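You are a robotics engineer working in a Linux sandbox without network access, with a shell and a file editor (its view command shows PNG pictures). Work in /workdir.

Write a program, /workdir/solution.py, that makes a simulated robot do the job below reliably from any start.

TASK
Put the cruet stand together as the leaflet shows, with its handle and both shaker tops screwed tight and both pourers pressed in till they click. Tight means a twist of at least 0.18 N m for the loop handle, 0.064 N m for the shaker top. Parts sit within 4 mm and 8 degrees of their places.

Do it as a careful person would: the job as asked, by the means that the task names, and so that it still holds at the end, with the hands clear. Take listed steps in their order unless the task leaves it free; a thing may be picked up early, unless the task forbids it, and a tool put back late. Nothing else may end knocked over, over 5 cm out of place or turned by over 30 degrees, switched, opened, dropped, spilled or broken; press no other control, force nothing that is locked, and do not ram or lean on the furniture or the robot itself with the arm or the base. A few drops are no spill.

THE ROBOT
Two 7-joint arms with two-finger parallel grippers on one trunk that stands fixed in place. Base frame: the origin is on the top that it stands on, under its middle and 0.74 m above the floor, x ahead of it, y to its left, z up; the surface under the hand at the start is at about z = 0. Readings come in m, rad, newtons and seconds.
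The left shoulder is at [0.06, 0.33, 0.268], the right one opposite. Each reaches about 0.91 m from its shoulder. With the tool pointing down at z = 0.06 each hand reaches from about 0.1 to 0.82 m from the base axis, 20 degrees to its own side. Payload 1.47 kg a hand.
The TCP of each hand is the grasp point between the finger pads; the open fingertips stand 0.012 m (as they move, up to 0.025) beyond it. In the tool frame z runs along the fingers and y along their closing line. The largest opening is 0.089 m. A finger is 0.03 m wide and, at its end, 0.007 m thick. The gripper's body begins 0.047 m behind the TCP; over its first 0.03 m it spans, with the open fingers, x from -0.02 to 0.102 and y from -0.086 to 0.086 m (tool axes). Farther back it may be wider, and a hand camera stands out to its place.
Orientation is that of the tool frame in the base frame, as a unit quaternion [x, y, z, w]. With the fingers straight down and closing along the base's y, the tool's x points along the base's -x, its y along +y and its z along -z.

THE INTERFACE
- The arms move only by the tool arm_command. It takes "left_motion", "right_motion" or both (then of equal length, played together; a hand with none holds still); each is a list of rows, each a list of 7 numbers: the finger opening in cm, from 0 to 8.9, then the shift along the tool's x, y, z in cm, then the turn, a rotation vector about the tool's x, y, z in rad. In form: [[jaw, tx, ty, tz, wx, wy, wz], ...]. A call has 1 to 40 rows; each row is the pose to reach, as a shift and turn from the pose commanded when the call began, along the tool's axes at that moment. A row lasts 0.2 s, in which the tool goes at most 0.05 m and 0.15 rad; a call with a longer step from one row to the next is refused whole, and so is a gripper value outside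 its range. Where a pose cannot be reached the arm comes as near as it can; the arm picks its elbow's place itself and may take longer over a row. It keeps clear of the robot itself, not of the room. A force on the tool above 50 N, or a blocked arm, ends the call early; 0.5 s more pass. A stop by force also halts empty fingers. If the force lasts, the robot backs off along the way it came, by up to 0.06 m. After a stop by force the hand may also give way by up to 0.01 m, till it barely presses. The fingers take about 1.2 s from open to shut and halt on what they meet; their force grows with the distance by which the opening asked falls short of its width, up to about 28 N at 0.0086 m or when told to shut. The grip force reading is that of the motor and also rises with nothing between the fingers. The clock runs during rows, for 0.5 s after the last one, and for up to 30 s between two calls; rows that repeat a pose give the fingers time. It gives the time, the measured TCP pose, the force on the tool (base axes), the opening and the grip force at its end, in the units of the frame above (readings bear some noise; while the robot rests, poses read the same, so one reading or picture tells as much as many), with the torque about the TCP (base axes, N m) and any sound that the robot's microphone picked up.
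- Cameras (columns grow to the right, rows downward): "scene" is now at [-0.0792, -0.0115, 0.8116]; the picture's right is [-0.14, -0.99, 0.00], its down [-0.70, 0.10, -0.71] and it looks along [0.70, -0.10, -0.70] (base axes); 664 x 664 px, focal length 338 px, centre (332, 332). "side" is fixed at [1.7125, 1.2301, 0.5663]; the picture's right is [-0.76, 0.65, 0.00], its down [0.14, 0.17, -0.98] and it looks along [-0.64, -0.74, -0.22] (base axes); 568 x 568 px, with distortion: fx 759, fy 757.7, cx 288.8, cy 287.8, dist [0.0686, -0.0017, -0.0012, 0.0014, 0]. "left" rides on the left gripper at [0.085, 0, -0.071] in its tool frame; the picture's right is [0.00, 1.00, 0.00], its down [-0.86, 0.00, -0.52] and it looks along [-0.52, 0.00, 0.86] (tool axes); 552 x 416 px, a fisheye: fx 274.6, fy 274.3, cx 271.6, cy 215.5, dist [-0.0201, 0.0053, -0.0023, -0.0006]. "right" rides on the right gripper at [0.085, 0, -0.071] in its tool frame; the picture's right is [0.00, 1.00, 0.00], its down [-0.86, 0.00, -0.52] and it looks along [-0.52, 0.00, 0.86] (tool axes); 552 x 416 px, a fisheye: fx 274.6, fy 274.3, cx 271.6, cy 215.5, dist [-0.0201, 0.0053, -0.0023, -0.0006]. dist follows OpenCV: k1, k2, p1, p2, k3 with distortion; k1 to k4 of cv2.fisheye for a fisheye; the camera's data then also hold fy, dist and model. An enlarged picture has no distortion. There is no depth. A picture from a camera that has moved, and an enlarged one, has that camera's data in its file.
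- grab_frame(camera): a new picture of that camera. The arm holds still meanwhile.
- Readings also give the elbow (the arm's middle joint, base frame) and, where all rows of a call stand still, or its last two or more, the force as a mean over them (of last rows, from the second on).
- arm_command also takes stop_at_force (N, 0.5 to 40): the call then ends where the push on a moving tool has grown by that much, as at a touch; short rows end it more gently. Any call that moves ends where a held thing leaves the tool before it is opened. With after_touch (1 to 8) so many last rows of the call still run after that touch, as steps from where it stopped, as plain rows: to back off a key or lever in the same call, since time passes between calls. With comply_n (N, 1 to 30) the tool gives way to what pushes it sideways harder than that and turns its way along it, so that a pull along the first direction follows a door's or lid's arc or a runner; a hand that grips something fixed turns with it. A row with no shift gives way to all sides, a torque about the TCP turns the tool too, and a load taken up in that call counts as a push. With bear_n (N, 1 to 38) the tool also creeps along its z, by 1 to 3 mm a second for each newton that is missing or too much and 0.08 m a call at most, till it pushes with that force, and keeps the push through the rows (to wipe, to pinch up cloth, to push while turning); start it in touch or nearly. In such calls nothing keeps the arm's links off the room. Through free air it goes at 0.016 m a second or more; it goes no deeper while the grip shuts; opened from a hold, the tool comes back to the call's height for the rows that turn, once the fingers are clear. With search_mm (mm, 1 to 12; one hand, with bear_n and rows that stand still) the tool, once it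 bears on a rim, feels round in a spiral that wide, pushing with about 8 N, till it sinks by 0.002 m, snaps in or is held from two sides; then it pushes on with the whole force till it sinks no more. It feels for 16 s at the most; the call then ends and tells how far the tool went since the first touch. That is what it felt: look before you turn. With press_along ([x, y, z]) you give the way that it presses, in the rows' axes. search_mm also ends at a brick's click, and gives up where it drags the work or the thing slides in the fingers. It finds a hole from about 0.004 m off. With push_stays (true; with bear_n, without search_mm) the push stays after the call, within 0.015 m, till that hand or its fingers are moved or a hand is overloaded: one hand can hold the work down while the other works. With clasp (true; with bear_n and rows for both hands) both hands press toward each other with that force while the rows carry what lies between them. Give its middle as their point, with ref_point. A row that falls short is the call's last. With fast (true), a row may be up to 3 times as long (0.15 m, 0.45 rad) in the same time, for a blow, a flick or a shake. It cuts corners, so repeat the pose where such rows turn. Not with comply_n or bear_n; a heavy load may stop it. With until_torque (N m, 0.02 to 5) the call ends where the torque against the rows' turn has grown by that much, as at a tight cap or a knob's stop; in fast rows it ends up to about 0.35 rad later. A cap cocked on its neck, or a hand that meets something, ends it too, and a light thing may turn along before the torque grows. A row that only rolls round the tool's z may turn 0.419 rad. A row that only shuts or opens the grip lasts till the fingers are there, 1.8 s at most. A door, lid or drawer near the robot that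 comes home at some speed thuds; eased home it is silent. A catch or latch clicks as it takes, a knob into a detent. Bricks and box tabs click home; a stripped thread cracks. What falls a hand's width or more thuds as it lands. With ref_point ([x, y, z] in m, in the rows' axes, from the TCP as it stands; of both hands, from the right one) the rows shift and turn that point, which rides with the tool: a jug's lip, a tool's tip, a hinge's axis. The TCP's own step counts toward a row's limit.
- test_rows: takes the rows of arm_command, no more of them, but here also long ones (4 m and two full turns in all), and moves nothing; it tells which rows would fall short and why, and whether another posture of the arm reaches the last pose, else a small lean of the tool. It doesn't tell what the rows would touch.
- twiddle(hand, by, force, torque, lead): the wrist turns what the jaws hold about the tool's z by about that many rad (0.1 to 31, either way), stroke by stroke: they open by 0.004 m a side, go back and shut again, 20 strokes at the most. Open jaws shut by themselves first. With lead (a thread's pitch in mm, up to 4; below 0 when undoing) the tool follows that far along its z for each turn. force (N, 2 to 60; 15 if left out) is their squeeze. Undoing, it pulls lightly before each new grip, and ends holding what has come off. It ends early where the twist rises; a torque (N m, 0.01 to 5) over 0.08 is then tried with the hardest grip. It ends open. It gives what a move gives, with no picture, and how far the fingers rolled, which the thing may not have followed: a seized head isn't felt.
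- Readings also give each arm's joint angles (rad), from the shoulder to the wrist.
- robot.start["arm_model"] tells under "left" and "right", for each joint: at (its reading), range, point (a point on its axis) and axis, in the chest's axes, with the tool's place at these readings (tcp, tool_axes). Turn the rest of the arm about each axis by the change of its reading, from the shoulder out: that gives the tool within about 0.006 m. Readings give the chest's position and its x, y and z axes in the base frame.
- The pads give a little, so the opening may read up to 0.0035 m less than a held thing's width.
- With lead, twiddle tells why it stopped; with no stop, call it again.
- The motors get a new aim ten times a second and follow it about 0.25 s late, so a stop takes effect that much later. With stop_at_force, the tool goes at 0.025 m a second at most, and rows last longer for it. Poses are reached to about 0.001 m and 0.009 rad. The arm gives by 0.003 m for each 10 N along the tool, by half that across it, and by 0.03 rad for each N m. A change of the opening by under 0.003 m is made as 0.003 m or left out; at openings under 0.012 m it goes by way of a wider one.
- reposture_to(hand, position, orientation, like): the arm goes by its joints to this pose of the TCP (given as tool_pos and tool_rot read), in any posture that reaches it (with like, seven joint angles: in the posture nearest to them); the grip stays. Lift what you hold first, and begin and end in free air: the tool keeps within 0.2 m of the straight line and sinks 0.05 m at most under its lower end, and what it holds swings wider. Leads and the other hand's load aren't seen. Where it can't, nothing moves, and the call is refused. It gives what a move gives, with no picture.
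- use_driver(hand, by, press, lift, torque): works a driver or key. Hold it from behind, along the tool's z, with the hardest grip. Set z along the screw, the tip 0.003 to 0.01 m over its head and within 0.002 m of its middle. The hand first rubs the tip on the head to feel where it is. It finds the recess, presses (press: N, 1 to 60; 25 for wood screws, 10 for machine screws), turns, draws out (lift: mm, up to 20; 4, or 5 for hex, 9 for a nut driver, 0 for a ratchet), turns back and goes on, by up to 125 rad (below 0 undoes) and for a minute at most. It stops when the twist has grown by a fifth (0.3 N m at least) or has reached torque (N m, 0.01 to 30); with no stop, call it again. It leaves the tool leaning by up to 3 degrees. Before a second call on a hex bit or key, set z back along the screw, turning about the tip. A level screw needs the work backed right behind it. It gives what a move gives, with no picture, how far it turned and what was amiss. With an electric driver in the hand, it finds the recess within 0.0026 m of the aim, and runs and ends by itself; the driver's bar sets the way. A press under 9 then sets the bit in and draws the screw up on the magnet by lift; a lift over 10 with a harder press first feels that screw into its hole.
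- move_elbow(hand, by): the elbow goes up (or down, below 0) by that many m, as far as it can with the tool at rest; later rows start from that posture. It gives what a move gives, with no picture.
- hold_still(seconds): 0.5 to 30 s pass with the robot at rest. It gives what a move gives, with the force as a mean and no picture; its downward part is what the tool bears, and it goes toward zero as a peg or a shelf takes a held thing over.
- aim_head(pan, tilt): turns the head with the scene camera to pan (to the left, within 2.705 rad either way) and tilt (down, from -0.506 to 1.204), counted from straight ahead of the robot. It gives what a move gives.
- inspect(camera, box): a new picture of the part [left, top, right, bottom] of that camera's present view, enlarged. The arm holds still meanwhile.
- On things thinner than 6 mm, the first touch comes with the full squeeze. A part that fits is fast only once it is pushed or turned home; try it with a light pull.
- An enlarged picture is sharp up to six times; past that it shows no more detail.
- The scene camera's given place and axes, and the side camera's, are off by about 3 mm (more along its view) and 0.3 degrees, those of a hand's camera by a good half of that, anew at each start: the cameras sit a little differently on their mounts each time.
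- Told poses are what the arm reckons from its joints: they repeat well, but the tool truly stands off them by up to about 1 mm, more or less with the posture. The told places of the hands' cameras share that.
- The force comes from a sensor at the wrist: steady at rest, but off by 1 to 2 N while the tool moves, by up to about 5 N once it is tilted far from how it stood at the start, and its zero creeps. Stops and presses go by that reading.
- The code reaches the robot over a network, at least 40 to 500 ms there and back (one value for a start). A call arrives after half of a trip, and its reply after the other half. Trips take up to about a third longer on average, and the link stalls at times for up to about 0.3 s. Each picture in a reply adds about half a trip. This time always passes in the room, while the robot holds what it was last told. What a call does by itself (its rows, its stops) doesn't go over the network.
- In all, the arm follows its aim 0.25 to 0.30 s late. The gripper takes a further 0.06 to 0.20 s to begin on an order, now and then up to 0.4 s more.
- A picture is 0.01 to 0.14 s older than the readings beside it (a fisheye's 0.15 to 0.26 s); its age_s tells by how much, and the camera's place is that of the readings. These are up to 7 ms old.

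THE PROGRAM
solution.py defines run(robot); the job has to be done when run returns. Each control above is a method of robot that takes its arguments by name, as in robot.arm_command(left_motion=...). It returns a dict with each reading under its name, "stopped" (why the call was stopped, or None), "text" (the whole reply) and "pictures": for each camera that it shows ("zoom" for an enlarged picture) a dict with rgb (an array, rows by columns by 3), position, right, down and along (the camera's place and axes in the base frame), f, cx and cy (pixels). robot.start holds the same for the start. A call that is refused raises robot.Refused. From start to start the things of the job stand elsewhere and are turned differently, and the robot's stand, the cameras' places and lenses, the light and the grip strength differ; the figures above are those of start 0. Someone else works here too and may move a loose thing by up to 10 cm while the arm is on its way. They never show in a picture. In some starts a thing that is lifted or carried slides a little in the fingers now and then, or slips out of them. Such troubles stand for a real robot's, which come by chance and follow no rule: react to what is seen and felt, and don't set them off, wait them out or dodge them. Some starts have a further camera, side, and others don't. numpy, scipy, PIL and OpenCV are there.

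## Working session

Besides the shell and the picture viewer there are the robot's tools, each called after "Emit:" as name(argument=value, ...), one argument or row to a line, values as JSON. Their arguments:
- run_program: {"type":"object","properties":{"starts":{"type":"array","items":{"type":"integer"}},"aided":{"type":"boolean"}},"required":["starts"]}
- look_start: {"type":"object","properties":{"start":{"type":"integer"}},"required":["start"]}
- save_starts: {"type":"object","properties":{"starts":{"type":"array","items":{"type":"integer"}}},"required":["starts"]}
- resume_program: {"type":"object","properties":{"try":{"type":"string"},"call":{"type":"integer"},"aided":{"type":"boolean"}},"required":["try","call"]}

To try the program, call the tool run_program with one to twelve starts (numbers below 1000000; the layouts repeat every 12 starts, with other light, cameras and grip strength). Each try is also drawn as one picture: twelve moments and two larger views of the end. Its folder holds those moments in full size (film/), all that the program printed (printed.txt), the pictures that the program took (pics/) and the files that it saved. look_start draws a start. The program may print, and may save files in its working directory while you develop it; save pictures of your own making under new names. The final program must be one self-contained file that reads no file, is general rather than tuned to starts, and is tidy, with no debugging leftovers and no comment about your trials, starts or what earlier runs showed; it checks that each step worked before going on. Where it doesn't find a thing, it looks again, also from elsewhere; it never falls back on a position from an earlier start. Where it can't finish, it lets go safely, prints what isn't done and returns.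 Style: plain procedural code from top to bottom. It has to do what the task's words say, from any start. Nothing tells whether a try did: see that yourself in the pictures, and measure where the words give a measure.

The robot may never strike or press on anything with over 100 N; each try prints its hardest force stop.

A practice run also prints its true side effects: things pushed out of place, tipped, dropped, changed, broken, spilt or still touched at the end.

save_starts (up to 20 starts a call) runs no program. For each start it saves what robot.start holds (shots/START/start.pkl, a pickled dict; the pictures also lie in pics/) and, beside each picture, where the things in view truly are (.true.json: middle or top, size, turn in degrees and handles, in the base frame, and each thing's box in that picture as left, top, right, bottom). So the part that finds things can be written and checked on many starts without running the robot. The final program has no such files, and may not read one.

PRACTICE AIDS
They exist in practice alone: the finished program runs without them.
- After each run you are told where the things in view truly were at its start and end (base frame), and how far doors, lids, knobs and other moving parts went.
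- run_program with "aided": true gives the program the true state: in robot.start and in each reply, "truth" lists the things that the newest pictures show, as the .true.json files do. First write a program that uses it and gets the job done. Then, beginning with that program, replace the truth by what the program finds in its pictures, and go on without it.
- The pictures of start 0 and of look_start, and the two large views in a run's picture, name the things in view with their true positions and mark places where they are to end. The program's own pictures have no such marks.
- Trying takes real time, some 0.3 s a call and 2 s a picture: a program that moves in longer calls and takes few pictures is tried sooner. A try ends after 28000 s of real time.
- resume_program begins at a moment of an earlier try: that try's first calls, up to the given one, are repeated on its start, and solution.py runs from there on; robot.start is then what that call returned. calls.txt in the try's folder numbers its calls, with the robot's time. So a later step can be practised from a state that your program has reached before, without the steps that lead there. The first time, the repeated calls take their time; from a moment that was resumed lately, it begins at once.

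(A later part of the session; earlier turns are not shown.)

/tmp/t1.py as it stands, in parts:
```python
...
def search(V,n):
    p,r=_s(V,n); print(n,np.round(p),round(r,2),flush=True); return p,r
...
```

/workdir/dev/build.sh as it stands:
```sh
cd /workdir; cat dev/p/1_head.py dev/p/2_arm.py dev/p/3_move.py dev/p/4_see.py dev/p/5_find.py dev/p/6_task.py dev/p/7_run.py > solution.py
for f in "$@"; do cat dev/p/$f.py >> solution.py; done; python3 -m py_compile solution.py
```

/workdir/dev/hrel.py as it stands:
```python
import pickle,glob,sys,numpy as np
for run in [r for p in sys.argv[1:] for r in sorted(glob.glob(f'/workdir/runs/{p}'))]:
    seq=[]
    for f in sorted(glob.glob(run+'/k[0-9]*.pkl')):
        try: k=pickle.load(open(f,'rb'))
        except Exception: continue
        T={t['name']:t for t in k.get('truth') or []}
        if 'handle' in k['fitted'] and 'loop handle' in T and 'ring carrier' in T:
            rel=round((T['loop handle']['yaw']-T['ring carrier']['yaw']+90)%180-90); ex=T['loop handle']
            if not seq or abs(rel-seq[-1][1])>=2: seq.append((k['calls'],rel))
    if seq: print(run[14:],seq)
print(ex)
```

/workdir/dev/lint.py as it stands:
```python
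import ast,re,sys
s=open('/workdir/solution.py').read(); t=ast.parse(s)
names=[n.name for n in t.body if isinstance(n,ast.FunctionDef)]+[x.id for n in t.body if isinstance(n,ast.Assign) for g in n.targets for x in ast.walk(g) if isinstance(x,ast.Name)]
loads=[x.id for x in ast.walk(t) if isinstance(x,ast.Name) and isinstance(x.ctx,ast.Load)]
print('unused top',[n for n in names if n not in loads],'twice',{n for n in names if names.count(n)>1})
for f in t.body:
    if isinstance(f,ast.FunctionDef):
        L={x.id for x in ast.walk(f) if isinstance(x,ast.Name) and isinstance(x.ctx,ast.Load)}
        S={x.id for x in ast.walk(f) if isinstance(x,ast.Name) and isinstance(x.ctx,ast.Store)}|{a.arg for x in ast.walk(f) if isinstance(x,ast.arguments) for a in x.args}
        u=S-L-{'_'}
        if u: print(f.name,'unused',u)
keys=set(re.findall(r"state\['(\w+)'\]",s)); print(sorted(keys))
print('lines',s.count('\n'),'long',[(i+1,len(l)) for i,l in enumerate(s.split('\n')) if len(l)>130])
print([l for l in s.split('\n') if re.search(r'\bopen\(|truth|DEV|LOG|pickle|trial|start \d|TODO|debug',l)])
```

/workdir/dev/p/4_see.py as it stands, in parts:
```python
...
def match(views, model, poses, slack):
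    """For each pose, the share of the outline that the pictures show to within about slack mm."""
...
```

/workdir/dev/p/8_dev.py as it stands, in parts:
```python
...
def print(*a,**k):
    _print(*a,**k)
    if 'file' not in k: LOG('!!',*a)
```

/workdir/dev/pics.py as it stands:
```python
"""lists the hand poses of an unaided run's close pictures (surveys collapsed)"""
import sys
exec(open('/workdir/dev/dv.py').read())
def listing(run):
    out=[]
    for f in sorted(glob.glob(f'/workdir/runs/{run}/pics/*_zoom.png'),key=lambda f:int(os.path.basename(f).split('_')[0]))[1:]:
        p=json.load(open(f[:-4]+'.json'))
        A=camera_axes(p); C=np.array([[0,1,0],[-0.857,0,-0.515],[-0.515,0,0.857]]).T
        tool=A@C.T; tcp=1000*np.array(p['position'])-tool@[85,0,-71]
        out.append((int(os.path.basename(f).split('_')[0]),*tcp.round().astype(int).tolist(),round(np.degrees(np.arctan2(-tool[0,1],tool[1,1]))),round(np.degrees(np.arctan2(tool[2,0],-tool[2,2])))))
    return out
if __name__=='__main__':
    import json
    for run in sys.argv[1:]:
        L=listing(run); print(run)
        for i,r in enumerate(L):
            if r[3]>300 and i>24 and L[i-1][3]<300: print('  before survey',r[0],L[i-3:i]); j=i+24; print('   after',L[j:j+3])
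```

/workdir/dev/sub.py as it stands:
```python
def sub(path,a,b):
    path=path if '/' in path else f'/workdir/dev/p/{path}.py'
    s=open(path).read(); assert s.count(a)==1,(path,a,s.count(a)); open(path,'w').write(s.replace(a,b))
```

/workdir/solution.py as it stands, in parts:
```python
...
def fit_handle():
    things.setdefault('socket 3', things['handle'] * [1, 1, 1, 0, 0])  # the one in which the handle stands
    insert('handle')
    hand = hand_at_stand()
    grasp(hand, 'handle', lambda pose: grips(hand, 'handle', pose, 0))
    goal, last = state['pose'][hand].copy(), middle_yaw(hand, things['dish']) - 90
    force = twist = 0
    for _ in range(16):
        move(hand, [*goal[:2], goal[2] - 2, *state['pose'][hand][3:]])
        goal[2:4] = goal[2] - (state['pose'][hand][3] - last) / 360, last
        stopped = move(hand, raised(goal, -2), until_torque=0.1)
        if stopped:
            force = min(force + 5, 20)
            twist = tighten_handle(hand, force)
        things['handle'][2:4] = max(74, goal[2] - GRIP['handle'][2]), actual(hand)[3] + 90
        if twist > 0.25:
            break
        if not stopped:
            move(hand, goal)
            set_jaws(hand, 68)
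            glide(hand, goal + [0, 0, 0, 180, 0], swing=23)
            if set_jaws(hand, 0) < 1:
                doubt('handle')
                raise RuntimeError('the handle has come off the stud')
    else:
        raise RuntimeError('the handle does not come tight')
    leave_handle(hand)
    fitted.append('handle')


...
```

Emit:
run_program(
  starts=[132,133,134,135,136,138],
  aided=true,
)

```text
start 132: the program ran to its end; ended at 370 s after 198 calls; force stops 0; side effects: none; picture: runs/074_start132/film.png
truly, at the start (base frame, m): cruet stand dish middle [0.567, -0.191, 0.044], turned -154.0 degrees; ring carrier middle [0.497, -0.463, 0.038], turned 78.0 degrees; oil cruet middle [0.66, -0.443, 0.059], turned 78.0 degrees; vinegar cruet middle [0.447, 0.105, 0.059], turned 90.0 degrees; salt shaker middle [0.547, 0.105, 0.035], turned 90.0 degrees; pepper shaker middle [0.642, -0.521, 0.035], turned 78.0 degrees; toothpick holder middle [0.637, 0.1, 0.038], turned 90.0 degrees; loop handle middle [0.568, -0.581, 0.052], turned 78.0 degrees; pourer middle [0.484, 0.172, 0.016], turned -130.0 degrees; pourer middle [0.447, 0.282, 0.016], turned -134.0 degrees; shaker top middle [0.542, 0.334, 0.009], turned -163.0 degrees; shaker top middle [0.647, 0.332, 0.009], turned 12.0 degrees; cruet leaflet middle [0.222, -0.08, 0.133], turned 88.0 degrees; right cruet tray middle [0.547, 0.175, 0.008], turned 90.0 degrees; red staff t-shirt middle [0.513, 0.487, 0.044], its own corners (two of the hem, then the upper outer ends) [[0.521, 0.392, 0.005], [0.494, 0.497, 0.002], [0.642, 0.406, 0.012], [0.453, 0.417, 0.001]], the middle of its top edge [0.545, 0.597, 0.005], 12% lying open; left cruet tray middle [0.546, -0.494, 0.01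], turned 78.0 degrees
truly, at the end (base frame, m): cruet stand dish middle [0.502, -0.101, 0.044], turned -170.0 degrees; ring carrier middle [0.501, -0.093, 0.04], turned -170.0 degrees; oil cruet middle [0.66, -0.443, 0.059], turned 78.0 degrees; vinegar cruet middle [0.447, 0.105, 0.059], turned 90.0 degrees; salt shaker middle [0.547, 0.105, 0.035], turned 90.0 degrees; pepper shaker middle [0.642, -0.521, 0.035], turned 78.0 degrees; toothpick holder middle [0.637, 0.1, 0.038], turned 90.0 degrees; loop handle middle [0.502, -0.101, 0.122], turned -167.0 degrees; pourer middle [0.484, 0.172, 0.016], turned -130.0 degrees; pourer middle [0.447, 0.282, 0.016], turned -134.0 degrees; shaker top middle [0.542, 0.334, 0.009], turned -163.0 degrees; shaker top middle [0.647, 0.332, 0.009], turned 12.0 degrees; red staff t-shirt middle [0.513, 0.487, 0.044], its own corners (two of the hem, then the upper outer ends) [[0.521, 0.392, 0.005], [0.494, 0.497, 0.002], [0.642, 0.406, 0.012], [0.453, 0.417, 0.001]], the middle of its top edge [0.545, 0.597, 0.005], 12% lying open; left cruet tray middle [0.546, -0.494, 0.01], turned 78.0 degrees
The cruet stand is together.

start 133: the program ran to its end; ended at 364 s after 187 calls; force stops 0; side effects: none; picture: runs/074_start133/film.png
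truly, at the start (base frame, m): cruet stand dish middle [0.516, 0.138, 0.044], turned 177.0 degrees; ring carrier middle [0.425, -0.17, 0.038], turned 99.0 degrees; oil cruet middle [0.569, -0.092, 0.059], turned 99.0 degrees; vinegar cruet middle [0.411, 0.348, 0.059], turned 90.0 degrees; salt shaker middle [0.511, 0.349, 0.035], turned 90.0 degrees; pepper shaker middle [0.581, -0.171, 0.035], turned 99.0 degrees; toothpick holder middle [0.601, 0.344, 0.038], turned 90.0 degrees; loop handle middle [0.533, -0.254, 0.052], turned 99.0 degrees; pourer middle [0.417, 0.42, 0.016], turned 71.0 degrees; pourer middle [0.606, 0.579, 0.012], turned 175.0 degrees; shaker top middle [0.495, 0.446, 0.013], turned 137.0 degrees; shaker top middle [0.565, 0.394, 0.013], turned 75.0 degrees; right cruet tray middle [0.511, 0.419, 0.008], turned 90.0 degrees; cruet leaflet middle [0.169, 0.005, 0.133], turned 89.0 degrees; left cruet tray middle [0.482, -0.181, 0.01], turned 99.0 degrees; red staff t-shirt middle [0.463, 0.737, 0.044], its own corners (two of the hem, then the upper outer ends) [[0.472, 0.642, 0.005], [0.444, 0.747, 0.002], [0.592, 0.656, 0.012], [0.403, 0.667, 0.001]], the middle of its top edge [0.495, 0.848, 0.005], 12% lying open
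truly, at the end (base frame, m): cruet stand dish middle [0.498, 0.1, 0.044], turned -171.0 degrees; ring carrier middle [0.497, 0.108, 0.04], turned -170.0 degrees; oil cruet middle [0.569, -0.092, 0.059], turned 99.0 degrees; vinegar cruet middle [0.411, 0.348, 0.059], turned 90.0 degrees; salt shaker middle [0.511, 0.349, 0.035], turned 90.0 degrees; pepper shaker middle [0.581, -0.171, 0.035], turned 99.0 degrees; toothpick holder middle [0.601, 0.344, 0.038], turned 90.0 degrees; loop handle middle [0.498, 0.1, 0.122], turned 13.0 degrees; pourer middle [0.417, 0.42, 0.016], turned 71.0 degrees; pourer middle [0.606, 0.579, 0.012], turned 175.0 degrees; shaker top middle [0.495, 0.446, 0.013], turned 137.0 degrees; shaker top middle [0.565, 0.394, 0.013], turned 75.0 degrees; right cruet tray middle [0.511, 0.419, 0.008], turned 90.0 degrees; red staff t-shirt middle [0.463, 0.737, 0.044], its own corners (two of the hem, then the upper outer ends) [[0.472, 0.642, 0.005], [0.444, 0.747, 0.002], [0.592, 0.656, 0.012], [0.403, 0.667, 0.001]], the middle of its top edge [0.495, 0.848, 0.005], 12% lying open; left cruet tray middle [0.482, -0.181, 0.01], turned 99.0 degrees
The cruet stand is together.

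start 134: the program ran to its end; ended at 458 s after 261 calls; force stops 0; side effects: none; picture: runs/074_start134/film.png
truly, at the start (base frame, m): cruet stand dish middle [0.638, -0.126, 0.044], turned -172.0 degrees; ring carrier middle [0.466, -0.446, 0.038], turned 86.0 degrees; oil cruet middle [0.624, -0.401, 0.059], turned 86.0 degrees; vinegar cruet middle [0.447, 0.105, 0.059], turned 90.0 degrees; salt shaker middle [0.547, 0.105, 0.035], turned 90.0 degrees; pepper shaker middle [0.619, -0.481, 0.035], turned 86.0 degrees; toothpick holder middle [0.637, 0.1, 0.038], turned 90.0 degrees; loop handle middle [0.554, -0.552, 0.052], turned 86.0 degrees; pourer middle [0.598, 0.222, 0.016], turned -60.0 degrees; pourer middle [0.594, 0.294, 0.017], turned -76.0 degrees; shaker top middle [0.491, 0.182, 0.013], turned -74.0 degrees; shaker top middle [0.505, 0.341, 0.009], turned 60.0 degrees; cruet leaflet middle [0.223, -0.061, 0.133], turned 90.0 degrees; right cruet tray middle [0.547, 0.175, 0.008], turned 90.0 degrees; red staff t-shirt middle [0.513, 0.487, 0.044], its own corners (two of the hem, then the upper outer ends) [[0.521, 0.392, 0.005], [0.494, 0.497, 0.002], [0.642, 0.406, 0.012], [0.453, 0.417, 0.001]], the middle of its top edge [0.545, 0.597, 0.005], 12% lying open
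truly, at the end (base frame, m): cruet stand dish middle [0.497, -0.102, 0.044], turned -171.0 degrees; ring carrier middle [0.496, -0.094, 0.04], turned -170.0 degrees; oil cruet middle [0.624, -0.401, 0.059], turned 86.0 degrees; vinegar cruet middle [0.447, 0.105, 0.059], turned 90.0 degrees; salt shaker middle [0.547, 0.105, 0.035], turned 90.0 degrees; pepper shaker middle [0.619, -0.481, 0.035], turned 86.0 degrees; toothpick holder middle [0.637, 0.1, 0.038], turned 90.0 degrees; loop handle middle [0.497, -0.102, 0.122], turned -176.0 degrees; pourer middle [0.598, 0.222, 0.016], turned -60.0 degrees; pourer middle [0.594, 0.294, 0.017], turned -76.0 degrees; shaker top middle [0.491, 0.182, 0.013], turned -74.0 degrees; shaker top middle [0.505, 0.341, 0.009], turned 60.0 degrees; red staff t-shirt middle [0.513, 0.487, 0.044], its own corners (two of the hem, then the upper outer ends) [[0.521, 0.392, 0.005], [0.494, 0.497, 0.002], [0.642, 0.406, 0.012], [0.453, 0.417, 0.001]], the middle of its top edge [0.545, 0.597, 0.005], 12% lying open; left cruet tray middle [0.519, -0.469, 0.01], turned 86.0 degrees
SLID by 24
The cruet stand is together.

start 135: the program ran to its end; ended at 501 s after 265 calls; force stops 0; side effects: none; picture: runs/074_start135/film.png
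truly, at the start (base frame, m): cruet stand dish middle [0.522, -0.132, 0.044], turned 4.0 degrees; ring carrier middle [0.448, -0.5, 0.038], turned 91.0 degrees; oil cruet middle [0.601, -0.443, 0.059], turned 91.0 degrees; vinegar cruet middle [0.447, 0.105, 0.059], turned 90.0 degrees; salt shaker middle [0.547, 0.105, 0.035], turned 90.0 degrees; pepper shaker middle [0.602, -0.523, 0.035], turned 91.0 degrees; toothpick holder middle [0.637, 0.1, 0.038], turned 90.0 degrees; loop handle middle [0.543, -0.599, 0.052], turned 91.0 degrees; pourer middle [0.543, 0.19, 0.016], turned -87.0 degrees; pourer middle [0.451, 0.175, 0.016], turned 150.0 degrees; shaker top middle [0.599, 0.204, 0.013], turned -80.0 degrees; shaker top middle [0.484, 0.338, 0.009], turned -84.0 degrees; cruet leaflet middle [0.227, -0.126, 0.133], turned 88.0 degrees; right cruet tray middle [0.547, 0.175, 0.008], turned 90.0 degrees; red staff t-shirt middle [0.513, 0.487, 0.044], its own corners (two of the hem, then the upper outer ends) [[0.521, 0.392, 0.005], [0.494, 0.497, 0.002], [0.642, 0.406, 0.012], [0.453, 0.417, 0.001]], the middle of its top edge [0.545, 0.597, 0.005], 12% lying open
truly, at the end (base frame, m): cruet stand dish middle [0.501, -0.1, 0.044], turned 9.0 degrees; ring carrier middle [0.5, -0.092, 0.04], turned -171.0 degrees; oil cruet middle [0.601, -0.443, 0.059], turned 91.0 degrees; vinegar cruet middle [0.447, 0.105, 0.059], turned 90.0 degrees; salt shaker middle [0.547, 0.105, 0.035], turned 90.0 degrees; pepper shaker middle [0.602, -0.523, 0.035], turned 91.0 degrees; toothpick holder middle [0.637, 0.1, 0.038], turned 90.0 degrees; loop handle middle [0.501, -0.1, 0.122], turned -174.0 degrees; pourer middle [0.543, 0.19, 0.016], turned -87.0 degrees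; pourer middle [0.451, 0.175, 0.016], turned 150.0 degrees; shaker top middle [0.599, 0.204, 0.013], turned -80.0 degrees; shaker top middle [0.484, 0.338, 0.009], turned -84.0 degrees; red staff t-shirt middle [0.513, 0.487, 0.044], its own corners (two of the hem, then the upper outer ends) [[0.521, 0.392, 0.005], [0.494, 0.497, 0.002], [0.642, 0.406, 0.012], [0.453, 0.417, 0.001]], the middle of its top edge [0.545, 0.597, 0.005], 12% lying open; left cruet tray middle [0.502, -0.519, 0.01], turned 91.0 degrees
SLID by 24
The cruet stand is together.

start 136: the program ran to its end; ended at 568 s after 275 calls; force stops 0; side effects: none; picture: runs/074_start136/film.png
truly, at the start (base frame, m): cruet stand dish middle [0.627, -0.085, 0.044], turned -78.0 degrees; ring carrier middle [0.467, -0.416, 0.038], turned 93.0 degrees; oil cruet middle [0.619, -0.354, 0.059], turned 93.0 degrees; vinegar cruet middle [0.447, 0.105, 0.059], turned 90.0 degrees; salt shaker middle [0.547, 0.105, 0.035], turned 90.0 degrees; pepper shaker middle [0.622, -0.434, 0.035], turned 93.0 degrees; toothpick holder middle [0.637, 0.1, 0.038], turned 90.0 degrees; loop handle middle [0.566, -0.511, 0.052], turned 93.0 degrees; pourer middle [0.485, 0.283, 0.016], turned -39.0 degrees; pourer middle [0.657, 0.176, 0.016], turned 58.0 degrees; shaker top middle [0.592, 0.344, 0.009], turned -152.0 degrees; shaker top middle [0.556, 0.157, 0.013], turned -49.0 degrees; cruet leaflet middle [0.219, -0.264, 0.133], turned 91.0 degrees; right cruet tray middle [0.547, 0.175, 0.008], turned 90.0 degrees
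truly, at the end (base frame, m): cruet stand dish middle [0.496, -0.1, 0.044], turned -82.0 degrees; ring carrier middle [0.495, -0.092, 0.04], turned -172.0 degrees; oil cruet middle [0.619, -0.354, 0.059], turned 93.0 degrees; vinegar cruet middle [0.447, 0.105, 0.059], turned 90.0 degrees; salt shaker middle [0.547, 0.105, 0.035], turned 90.0 degrees; pepper shaker middle [0.622, -0.434, 0.035], turned 93.0 degrees; toothpick holder middle [0.637, 0.1, 0.038], turned 90.0 degrees; loop handle middle [0.496, -0.1, 0.122], turned -178.0 degrees; pourer middle [0.485, 0.283, 0.016], turned -39.0 degrees; pourer middle [0.657, 0.176, 0.016], turned 58.0 degrees; shaker top middle [0.592, 0.344, 0.009], turned -152.0 degrees; shaker top middle [0.556, 0.157, 0.013], turned -49.0 degrees; red staff t-shirt middle [0.513, 0.487, 0.044], its own corners (two of the hem, then the upper outer ends) [[0.521, 0.392, 0.005], [0.494, 0.497, 0.002], [0.642, 0.406, 0.012], [0.453, 0.417, 0.001]], the middle of its top edge [0.545, 0.597, 0.005], 12% lying open; left cruet tray middle [0.522, -0.434, 0.01], turned 93.0 degrees; cruet leaflet middle [0.219, -0.264, 0.133], turned 91.0 degrees
SLID by 24
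The cruet stand is together.

start 138: the program ran to its end; ended at 514 s after 281 calls; force stops 0; side effects: none; picture: runs/074_start138/film.png
truly, at the start (base frame, m): cruet stand dish middle [0.563, -0.036, 0.044], turned 49.0 degrees; ring carrier middle [0.437, -0.322, 0.038], turned 81.0 degrees; oil cruet middle [0.598, -0.292, 0.059], turned 81.0 degrees; vinegar cruet middle [0.389, 0.264, 0.059], turned 89.0 degrees; salt shaker middle [0.489, 0.261, 0.035], turned 89.0 degrees; pepper shaker middle [0.585, -0.371, 0.035], turned 81.0 degrees; toothpick holder middle [0.579, 0.254, 0.038], turned 89.0 degrees; loop handle middle [0.514, -0.436, 0.052], turned 81.0 degrees; pourer middle [0.445, 0.474, 0.015], turned 97.0 degrees; pourer middle [0.391, 0.329, 0.016], turned -118.0 degrees; shaker top middle [0.607, 0.337, 0.013], turned -64.0 degrees; shaker top middle [0.481, 0.35, 0.013], turned 137.0 degrees; right cruet tray middle [0.491, 0.331, 0.008], turned 89.0 degrees; cruet leaflet middle [0.169, 0.002, 0.133], turned 87.0 degrees
truly, at the end (base frame, m): cruet stand dish middle [0.492, 0.007, 0.044], turned 10.0 degrees; ring carrier middle [0.491, 0.015, 0.04], turned -170.0 degrees; oil cruet middle [0.598, -0.292, 0.059], turned 81.0 degrees; vinegar cruet middle [0.389, 0.264, 0.059], turned 89.0 degrees; salt shaker middle [0.489, 0.261, 0.035], turned 89.0 degrees; pepper shaker middle [0.585, -0.371, 0.035], turned 81.0 degrees; toothpick holder middle [0.579, 0.254, 0.038], turned 89.0 degrees; loop handle middle [0.492, 0.007, 0.122], turned -166.0 degrees; pourer middle [0.445, 0.474, 0.015], turned 97.0 degrees; pourer middle [0.391, 0.329, 0.016], turned -118.0 degrees; shaker top middle [0.607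, 0.337, 0.013], turned -64.0 degrees; shaker top middle [0.481, 0.35, 0.013], turned 137.0 degrees; red staff t-shirt middle [0.462, 0.637, 0.044], its own corners (two of the hem, then the upper outer ends) [[0.471, 0.543, 0.005], [0.443, 0.647, 0.002], [0.592, 0.556, 0.012], [0.403, 0.567, 0.001]], the middle of its top edge [0.495, 0.748, 0.005], 12% lying open; left cruet tray middle [0.487, -0.35, 0.01], turned 81.0 degrees; right cruet tray middle [0.491, 0.331, 0.008], turned 89.0 degrees
SLID by 24
The cruet stand is together.
```

```bash
cd /workdir; bash dev/build.sh; cat > dev/tw.py <<'E'
import sys,re,glob
for run in sorted(glob.glob(f'/workdir/runs/{sys.argv[1]}*')):
    text=open(run+'/log.txt').read(); L=text.split('STEP fit_handle')[1].split('== STEP')[0].split('\n')
    est=[eval(l[l.index('['):l.index(']')+1])[3] for l in L if 'LOOK' in l and ' dish ' in l]
    rows=[(eval(l[l.index('['):l.index(']')+1])[3],float(re.search(r' T(-?[\d.]+)',l)[1]),eval(l[l.index('F[')+1:].split(']')[0]+']')[2]) for l in L if re.match(r'#\d+ \d+ tighten_handle',l)]
    print(run[14:],'SLID' in text,'dish',est[-2],est[-1],'Fz',rows[-1][2],' '.join(f'{(y-est[-2]+90)%180-90:.0f}:{t:.2f}' for y,t,f in rows[::3]+rows[-1:]))
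E
python3 dev/tw.py 074; python3 dev/hrel.py '074*' | head -6
```

```text
074_start132 False dish -169.9 -170.3 Fz 4.9 18:0.15 16:0.18 12:0.23 10:0.30 7:0.34 4:0.38 3:0.42
074_start133 False dish -170.1 -170.1 Fz 5.1 18:0.14 15:0.19 12:0.23 10:0.30 7:0.33 4:0.42 3:0.45
074_start134 True dish -170.0 -170.4 Fz 6.2 4:0.14 1:0.19 -2:0.23 -5:0.28 -6:0.30
074_start135 True dish -170.7 -170.9 Fz 4.7 7:0.10 4:0.13 1:0.17 -2:0.23 -4:0.27
074_start136 True dish -171.8 -172.3 Fz 6.0 4:0.13 1:0.17 -2:0.23 -5:0.26 -6:0.33
074_start138 True dish -170.2 -170.4 Fz 5.1 16:0.16 13:0.19 10:0.25 7:0.28 4:0.34 3:0.36Traceback (most recent call last):
  File "/workdir/dev/hrel.py", line 12, in <module>
    print(ex)
          ^^
NameError: name 'ex' is not defined. Did you mean: 'hex'?
```

```bash
cd /workdir; bash dev/build.sh; python3 dev/lint.py | tail -2; cp solution.py dev/sol_075.py; md5sum solution.py; diff dev/sol_073.py solution.py; tail -3 solution.py | cut -c1-120
```

```text
lines 1653 long []
[]
5cadab8cba06156d5d01d198a90ad32d  solution.py
125c125
<     return np.array([*placed(np.array([x, y, height]), things[base]), things[base][3] + 110 * (name == 'handle'), 0])
---
>     return np.array([*placed(np.array([x, y, height]), things[base]), things[base][3] + 117 * (name == 'handle'), 0])
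1307c1307
<         askew = 'handle' not in fitted and 3 < wrap(state['pose'][hand][3] - things['dish'][3], 180) < 20
---
>         askew = 'handle' not in fitted and 3 < wrap(state['pose'][hand][3] - things['dish'][3], 180) < 27
        except (RuntimeError, robot.Refused) as mishap:
            print(f'Mishap: {mishap}.')
    print(f'Not done: {"; ".join(step[0] for step in left)}.' if left else 'The cruet stand is together.')
```

Emit:
run_program(
  starts=[168,169,170,171,172,174],
)

```text
start 168: the program ran to its end; ended at 1378 s after 656 calls; force stops 0; side effects: none; picture: runs/075_start168/film.png
truly, at the start (base frame, m): cruet stand dish middle [0.567, -0.191, 0.044], turned -154.0 degrees; ring carrier middle [0.497, -0.463, 0.038], turned 78.0 degrees; oil cruet middle [0.66, -0.443, 0.059], turned 78.0 degrees; vinegar cruet middle [0.447, 0.105, 0.059], turned 90.0 degrees; salt shaker middle [0.547, 0.105, 0.035], turned 90.0 degrees; pepper shaker middle [0.642, -0.521, 0.035], turned 78.0 degrees; toothpick holder middle [0.637, 0.1, 0.038], turned 90.0 degrees; loop handle middle [0.568, -0.581, 0.052], turned 78.0 degrees; pourer middle [0.484, 0.172, 0.016], turned -130.0 degrees; pourer middle [0.447, 0.282, 0.016], turned -134.0 degrees; shaker top middle [0.542, 0.334, 0.009], turned -163.0 degrees; shaker top middle [0.647, 0.332, 0.009], turned 12.0 degrees; cruet leaflet middle [0.222, -0.08, 0.133], turned 88.0 degrees; right cruet tray middle [0.547, 0.175, 0.008], turned 90.0 degrees; red staff t-shirt middle [0.513, 0.487, 0.044], its own corners (two of the hem, then the upper outer ends) [[0.521, 0.392, 0.005], [0.494, 0.497, 0.002], [0.642, 0.406, 0.012], [0.453, 0.417, 0.001]], the middle of its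 top edge [0.545, 0.597, 0.005], 12% lying open
truly, at the end (base frame, m): cruet stand dish middle [0.502, -0.101, 0.044], turned -131.0 degrees; ring carrier middle [0.496, -0.095, 0.04], turned -132.0 degrees; oil cruet middle [0.549, -0.093, 0.061], turned 98.0 degrees; vinegar cruet middle [0.501, -0.147, 0.061], turned 50.0 degrees; salt shaker middle [0.514, -0.049, 0.037], turned 80.0 degrees; pepper shaker middle [0.451, -0.119, 0.037], turned -26.0 degrees; toothpick holder middle [0.465, -0.066, 0.04], turned 169.0 degrees; loop handle middle [0.502, -0.101, 0.122], turned -128.0 degrees; pourer middle [0.501, -0.147, 0.131], turned -130.0 degrees; pourer middle [0.549, -0.093, 0.131], turned 38.0 degrees; shaker top middle [0.514, -0.049, 0.065], turned -73.0 degrees; shaker top middle [0.451, -0.119, 0.065], turned -131.0 degrees; red staff t-shirt middle [0.513, 0.487, 0.044], its own corners (two of the hem, then the upper outer ends) [[0.521, 0.392, 0.005], [0.494, 0.497, 0.002], [0.642, 0.406, 0.012], [0.453, 0.417, 0.001]], the middle of its top edge [0.545, 0.597, 0.005], 12% lying open; left cruet tray middle [0.546, -0.494, 0.01], turned 78.0 degrees
Mishap: the top 2 is not where it should be.
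The cruet stand is together.

start 169: the program ran to its end; ended at 1115 s after 618 calls; force stops 0; side effects: none; picture: runs/075_start169/film.png
truly, at the start (base frame, m): cruet stand dish middle [0.516, 0.138, 0.044], turned 177.0 degrees; ring carrier middle [0.425, -0.17, 0.038], turned 99.0 degrees; oil cruet middle [0.569, -0.092, 0.059], turned 99.0 degrees; vinegar cruet middle [0.411, 0.348, 0.059], turned 90.0 degrees; salt shaker middle [0.511, 0.349, 0.035], turned 90.0 degrees; pepper shaker middle [0.581, -0.171, 0.035], turned 99.0 degrees; toothpick holder middle [0.601, 0.344, 0.038], turned 90.0 degrees; loop handle middle [0.533, -0.254, 0.052], turned 99.0 degrees; pourer middle [0.417, 0.42, 0.016], turned 71.0 degrees; pourer middle [0.606, 0.579, 0.012], turned 175.0 degrees; shaker top middle [0.495, 0.446, 0.013], turned 137.0 degrees; shaker top middle [0.565, 0.394, 0.013], turned 75.0 degrees; cruet leaflet middle [0.169, 0.005, 0.133], turned 89.0 degrees; left cruet tray middle [0.482, -0.181, 0.01], turned 99.0 degrees
truly, at the end (base frame, m): cruet stand dish middle [0.504, 0.098, 0.044], turned -171.0 degrees; ring carrier middle [0.503, 0.106, 0.04], turned -171.0 degrees; oil cruet middle [0.544, 0.075, 0.061], turned 48.0 degrees; vinegar cruet middle [0.474, 0.063, 0.061], turned -20.0 degrees; salt shaker middle [0.547, 0.131, 0.037], turned 28.0 degrees; pepper shaker middle [0.454, 0.116, 0.037], turned -154.0 degrees; toothpick holder middle [0.497, 0.149, 0.04], turned -130.0 degrees; loop handle middle [0.504, 0.098, 0.122], turned 13.0 degrees; pourer middle [0.544, 0.075, 0.131], turned -76.0 degrees; pourer middle [0.474, 0.063, 0.131], turned -89.0 degrees; shaker top middle [0.547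, 0.131, 0.065], turned -156.0 degrees; shaker top middle [0.454, 0.116, 0.065], turned -128.0 degrees; right cruet tray middle [0.511, 0.419, 0.008], turned 90.0 degrees; red staff t-shirt middle [0.463, 0.737, 0.044], its own corners (two of the hem, then the upper outer ends) [[0.472, 0.642, 0.005], [0.444, 0.747, 0.002], [0.592, 0.656, 0.012], [0.403, 0.667, 0.001]], the middle of its top edge [0.495, 0.848, 0.005], 12% lying open
The cruet stand is together.

start 170: the program ran to its end; ended at 1357 s after 660 calls; force stops 0; side effects: none; picture: runs/075_start170/film.png
truly, at the start (base frame, m): cruet stand dish middle [0.638, -0.126, 0.044], turned -172.0 degrees; ring carrier middle [0.466, -0.446, 0.038], turned 86.0 degrees; oil cruet middle [0.624, -0.401, 0.059], turned 86.0 degrees; vinegar cruet middle [0.447, 0.105, 0.059], turned 90.0 degrees; salt shaker middle [0.547, 0.105, 0.035], turned 90.0 degrees; pepper shaker middle [0.619, -0.481, 0.035], turned 86.0 degrees; toothpick holder middle [0.637, 0.1, 0.038], turned 90.0 degrees; loop handle middle [0.554, -0.552, 0.052], turned 86.0 degrees; pourer middle [0.598, 0.222, 0.016], turned -60.0 degrees; pourer middle [0.594, 0.294, 0.017], turned -76.0 degrees; shaker top middle [0.491, 0.182, 0.013], turned -74.0 degrees; shaker top middle [0.505, 0.341, 0.009], turned 60.0 degrees; cruet leaflet middle [0.223, -0.061, 0.133], turned 90.0 degrees; right cruet tray middle [0.547, 0.175, 0.008], turned 90.0 degrees; red staff t-shirt middle [0.513, 0.487, 0.044], its own corners (two of the hem, then the upper outer ends) [[0.521, 0.392, 0.005], [0.494, 0.497, 0.002], [0.642, 0.406, 0.012], [0.453, 0.417, 0.001]], the middle of its top edge [0.545, 0.597, 0.005], 12%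 lying open
truly, at the end (base frame, m): cruet stand dish middle [0.5, -0.104, 0.044], turned -131.0 degrees; ring carrier middle [0.494, -0.099, 0.04], turned -131.0 degrees; oil cruet middle [0.547, -0.096, 0.061], turned 106.0 degrees; vinegar cruet middle [0.499, -0.152, 0.061], turned 51.0 degrees; salt shaker middle [0.513, -0.052, 0.037], turned 86.0 degrees; pepper shaker middle [0.45, -0.123, 0.037], turned -72.0 degrees; toothpick holder middle [0.462, -0.071, 0.04], turned 170.0 degrees; loop handle middle [0.5, -0.104, 0.122], turned -128.0 degrees; pourer middle [0.547, -0.096, 0.131], turned 59.0 degrees; pourer middle [0.499, -0.152, 0.131], turned -128.0 degrees; shaker top middle [0.513, -0.052, 0.065], turned -178.0 degrees; shaker top middle [0.45, -0.123, 0.065], turned -76.0 degrees; red staff t-shirt middle [0.513, 0.487, 0.044], its own corners (two of the hem, then the upper outer ends) [[0.521, 0.392, 0.005], [0.494, 0.497, 0.002], [0.642, 0.406, 0.012], [0.453, 0.417, 0.001]], the middle of its top edge [0.545, 0.597, 0.005], 12% lying open; left cruet tray middle [0.52, -0.47, 0.01], turned 86.0 degrees
The cruet stand is together.

start 171: the program ran to its end; ended at 1202 s after 670 calls; force stops 0; side effects: none; picture: runs/075_start171/film.png
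truly, at the start (base frame, m): cruet stand dish middle [0.522, -0.132, 0.044], turned 4.0 degrees; ring carrier middle [0.448, -0.5, 0.038], turned 91.0 degrees; oil cruet middle [0.601, -0.443, 0.059], turned 91.0 degrees; vinegar cruet middle [0.447, 0.105, 0.059], turned 90.0 degrees; salt shaker middle [0.547, 0.105, 0.035], turned 90.0 degrees; pepper shaker middle [0.602, -0.523, 0.035], turned 91.0 degrees; toothpick holder middle [0.637, 0.1, 0.038], turned 90.0 degrees; loop handle middle [0.543, -0.599, 0.052], turned 91.0 degrees; pourer middle [0.543, 0.19, 0.016], turned -87.0 degrees; pourer middle [0.451, 0.175, 0.016], turned 150.0 degrees; shaker top middle [0.599, 0.204, 0.013], turned -80.0 degrees; shaker top middle [0.484, 0.338, 0.009], turned -84.0 degrees; cruet leaflet middle [0.227, -0.126, 0.133], turned 88.0 degrees; right cruet tray middle [0.547, 0.175, 0.008], turned 90.0 degrees; red staff t-shirt middle [0.513, 0.487, 0.044], its own corners (two of the hem, then the upper outer ends) [[0.521, 0.392, 0.005], [0.494, 0.497, 0.002], [0.642, 0.406, 0.012], [0.453, 0.417, 0.001]], the middle of its top edge [0.545, 0.597, 0.005], 12% lying open
truly, at the end (base frame, m): cruet stand dish middle [0.505, -0.102, 0.044], turned 48.0 degrees; ring carrier middle [0.499, -0.097, 0.04], turned -131.0 degrees; oil cruet middle [0.552, -0.094, 0.061], turned 109.0 degrees; vinegar cruet middle [0.505, -0.149, 0.061], turned 50.0 degrees; salt shaker middle [0.516, -0.05, 0.037], turned 71.0 degrees; pepper shaker middle [0.455, -0.121, 0.037], turned -48.0 degrees; toothpick holder middle [0.468, -0.069, 0.04], turned 170.0 degrees; loop handle middle [0.505, -0.102, 0.122], turned -127.0 degrees; pourer middle [0.552, -0.094, 0.131], turned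 59.0 degrees; pourer middle [0.505, -0.149, 0.131], turned -108.0 degrees; shaker top middle [0.455, -0.121, 0.065], turned -169.0 degrees; shaker top middle [0.516, -0.05, 0.065], turned -4.0 degrees; red staff t-shirt middle [0.513, 0.487, 0.044], its own corners (two of the hem, then the upper outer ends) [[0.521, 0.392, 0.005], [0.494, 0.497, 0.002], [0.642, 0.406, 0.012], [0.453, 0.417, 0.001]], the middle of its top edge [0.545, 0.597, 0.005], 12% lying open; left cruet tray middle [0.502, -0.519, 0.01], turned 91.0 degrees
Mishap: the dish is not where it should be.
The cruet stand is together.

start 172: the program ran to its end; ended at 1131 s after 639 calls; force stops 0; side effects: none; picture: runs/075_start172/film.png
truly, at the start (base frame, m): cruet stand dish middle [0.627, -0.085, 0.044], turned -78.0 degrees; ring carrier middle [0.467, -0.416, 0.038], turned 93.0 degrees; oil cruet middle [0.619, -0.354, 0.059], turned 93.0 degrees; vinegar cruet middle [0.447, 0.105, 0.059], turned 90.0 degrees; salt shaker middle [0.547, 0.105, 0.035], turned 90.0 degrees; pepper shaker middle [0.622, -0.434, 0.035], turned 93.0 degrees; toothpick holder middle [0.637, 0.1, 0.038], turned 90.0 degrees; loop handle middle [0.566, -0.511, 0.052], turned 93.0 degrees; pourer middle [0.485, 0.283, 0.016], turned -39.0 degrees; pourer middle [0.657, 0.176, 0.016], turned 58.0 degrees; shaker top middle [0.592, 0.344, 0.009], turned -152.0 degrees; shaker top middle [0.556, 0.157, 0.013], turned -49.0 degrees; cruet leaflet middle [0.219, -0.264, 0.133], turned 91.0 degrees; right cruet tray middle [0.547, 0.175, 0.008], turned 90.0 degrees; left cruet tray middle [0.522, -0.434, 0.01], turned 93.0 degrees; red staff t-shirt middle [0.513, 0.487, 0.044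], its own corners (two of the hem, then the upper outer ends) [[0.521, 0.392, 0.005], [0.494, 0.497, 0.002], [0.642, 0.406, 0.012], [0.453, 0.417, 0.001]], the middle of its top edge [0.545, 0.597, 0.005], 12% lying open
truly, at the end (base frame, m): cruet stand dish middle [0.498, -0.1, 0.044], turned 175.0 degrees; ring carrier middle [0.506, -0.101, 0.04], turned 85.0 degrees; oil cruet middle [0.465, -0.133, 0.061], turned 121.0 degrees; vinegar cruet middle [0.473, -0.061, 0.061], turned 71.0 degrees; salt shaker middle [0.521, -0.15, 0.037], turned -4.0 degrees; pepper shaker middle [0.529, -0.057, 0.037], turned 123.0 degrees; toothpick holder middle [0.55, -0.104, 0.04], turned 156.0 degrees; loop handle middle [0.498, -0.1, 0.122], turned 93.0 degrees; pourer middle [0.473, -0.061, 0.131], turned -178.0 degrees; pourer middle [0.465, -0.133, 0.131], turned -119.0 degrees; shaker top middle [0.521, -0.15, 0.065], turned -135.0 degrees; shaker top middle [0.529, -0.057, 0.065], turned 121.0 degrees; red staff t-shirt middle [0.513, 0.487, 0.044], its own corners (two of the hem, then the upper outer ends) [[0.521, 0.392, 0.005], [0.494, 0.497, 0.002], [0.642, 0.406, 0.012], [0.453, 0.417, 0.001]], the middle of its top edge [0.545, 0.597, 0.005], 12% lying open; left cruet tray middle [0.522, -0.434, 0.01], turned 93.0 degrees; cruet leaflet middle [0.219, -0.264, 0.133], turned 91.0 degrees
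The cruet stand is together.

start 174: the program ran to its end; ended at 1214 s after 657 calls; force stops 0; side effects: none; picture: runs/075_start174/film.png
truly, at the start (base frame, m): cruet stand dish middle [0.563, -0.037, 0.044], turned 49.0 degrees; ring carrier middle [0.437, -0.322, 0.038], turned 81.0 degrees; oil cruet middle [0.598, -0.293, 0.059], turned 81.0 degrees; vinegar cruet middle [0.39, 0.263, 0.059], turned 89.0 degrees; salt shaker middle [0.49, 0.261, 0.035], turned 89.0 degrees; pepper shaker middle [0.585, -0.371, 0.035], turned 81.0 degrees; toothpick holder middle [0.579, 0.254, 0.038], turned 89.0 degrees; loop handle middle [0.514, -0.436, 0.052], turned 81.0 degrees; pourer middle [0.446, 0.473, 0.015], turned 97.0 degrees; pourer middle [0.391, 0.329, 0.016], turned -118.0 degrees; shaker top middle [0.607, 0.337, 0.013], turned -64.0 degrees; shaker top middle [0.481, 0.35, 0.013], turned 137.0 degrees; cruet leaflet middle [0.169, 0.002, 0.133], turned 87.0 degrees; right cruet tray middle [0.491, 0.331, 0.008], turned 89.0 degrees; left cruet tray middle [0.487, -0.35, 0.01], turned 81.0 degrees
truly, at the end (base frame, m): cruet stand dish middle [0.501, 0.007, 0.044], turned -53.0 degrees; ring carrier middle [0.507, 0.012, 0.04], turned 127.0 degrees; oil cruet middle [0.5, -0.04, 0.061], turned 151.0 degrees; vinegar cruet middle [0.455, 0.018, 0.061], turned 97.0 degrees; salt shaker middle [0.55, -0.015, 0.037], turned -62.0 degrees; pepper shaker middle [0.494, 0.059, 0.037], turned -178.0 degrees; toothpick holder middle [0.541, 0.037, 0.04], turned 117.0 degrees; loop handle middle [0.501, 0.007, 0.122], turned 132.0 degrees; pourer middle [0.5, -0.04, 0.131], turned -99.0 degrees; pourer middle [0.455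, 0.018, 0.131], turned -165.0 degrees; shaker top middle [0.494, 0.059, 0.065], turned -71.0 degrees; shaker top middle [0.55, -0.015, 0.065], turned -133.0 degrees; red staff t-shirt middle [0.463, 0.637, 0.044], its own corners (two of the hem, then the upper outer ends) [[0.472, 0.542, 0.005], [0.444, 0.647, 0.002], [0.592, 0.556, 0.012], [0.403, 0.567, 0.001]], the middle of its top edge [0.495, 0.748, 0.005], 12% lying open; left cruet tray middle [0.487, -0.35, 0.01], turned 81.0 degrees; right cruet tray middle [0.491, 0.331, 0.008], turned 89.0 degrees
Mishap: the dish is not where it should be.
The cruet stand is together.
```

```bash
cd /workdir; python3 - <<'E'
import sys,json; sys.argv=['x']
exec(open('/workdir/dev/pics.py').read().split("if __name__")[0].replace("round(np.degrees(np.arctan2(-tool[0,1],tool[1,1])))","round(float(np.degrees(np.arctan2(-tool[0,1],tool[1,1]))),1)"))
L=listing('075_start172'); print([r for r in L if 200<r[3]<216 and abs(r[5])<3])
E
awk '{printf "%s:%s:%s\n", $1,$2,substr($4,1,3)}' runs/075_start172/calls.txt | sed -n '150,205p' | tr '\n' ' '
```

```text
[(128, 500, -101, 212, -142.6, 0), (129, 500, -101, 212, -142.6, 0), (135, 501, -100, 214, -142.5, 0), (137, 501, -100, 214, -142.5, 0), (139, 500, -102, 209, -142.5, 0), (230, 499, -101, 210, -165.7, 0), (257, 500, -102, 210, -166.3, 0), (259, 500, -101, 205, -165.8, 0), (270, 500, -101, 211, 124.5, 0), (272, 500, -101, 210, -55.5, 0), (274, 500, -101, 205, -55.6, 0), (285, 500, -102, 210, -125.4, 0), (325, 503, -98, 209, -125.7, 0), (327, 503, -99, 204, -125.8, 0), (337, 503, -99, 210, -145.6, 0), (430, 501, -99, 210, 34.7, 0), (432, 501, -100, 203, 35.3, 0), (446, 501, -101, 210, 74.4, 0), (469, 500, -101, 210, 74.3, 0), (471, 500, -100, 204, 74.3, 0), (488, 498, -100, 209,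 93.3, 0), (644, 475, -60, 209, 140.3, 0), (659, 474, -61, 209, 139.9, 0), (677, 466, -132, 209, -179.9, 0), (688, 467, -133, 209, -179.9, 0)]
150:284.8:arm 151:285.8:arm 152:291.2:arm 153:292.2:arm 154:293.9:arm 155:296.4:arm 156:298.4:arm 157:299.3:arm 158:305.1:arm 159:306.1:arm 160:308.1:arm 161:310.5:arm 162:312.5:arm 163:313.5:arm 164:318.9:arm 165:319.9:arm 166:321.7:arm 167:324.1:arm 168:326.1:arm 169:327.1:arm 170:330.1:arm 171:331.0:arm 172:332.1:arm 173:333.0:arm 174:334.0:arm 175:334.8:arm 176:335.6:arm 177:336.4:arm 178:337.2:arm 179:338.0:arm 180:338.8:arm 181:339.6:arm 182:340.4:arm 183:341.2:arm 184:342.0:arm 185:342.8:arm 186:343.5:arm 187:344.3:arm 188:345.1:arm 189:345.9:arm 190:346.7:arm 191:347.5:arm 192:348.3:arm 193:349.1:arm 194:349.9:arm 195:350.7:arm 196:352.3:arm 197:353.7:arm 198:355.5:arm 199:355.6:ins 200:360.9:arm 201:362.7:arm 202:363.9:rep 203:368.0:arm 204:368.1:ins 205:369.3:arm 
```

```bash
cd /workdir; python3 - <<'E'
exec(open('/workdir/dev/sub.py').read())
sub('6_task',"    force = twist = 0\n","    force, twist = 5, 0\n")
E
bash dev/build.sh; python3 dev/lint.py | tail -2; cp solution.py dev/sol_076.py; md5sum solution.py; diff dev/sol_075.py solution.py
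```

```text
lines 1653 long []
[]
71195860209a7552a7c2f4ca82c1e93d  solution.py
1503c1503
<     force = twist = 0
---
>     force, twist = 5, 0
```

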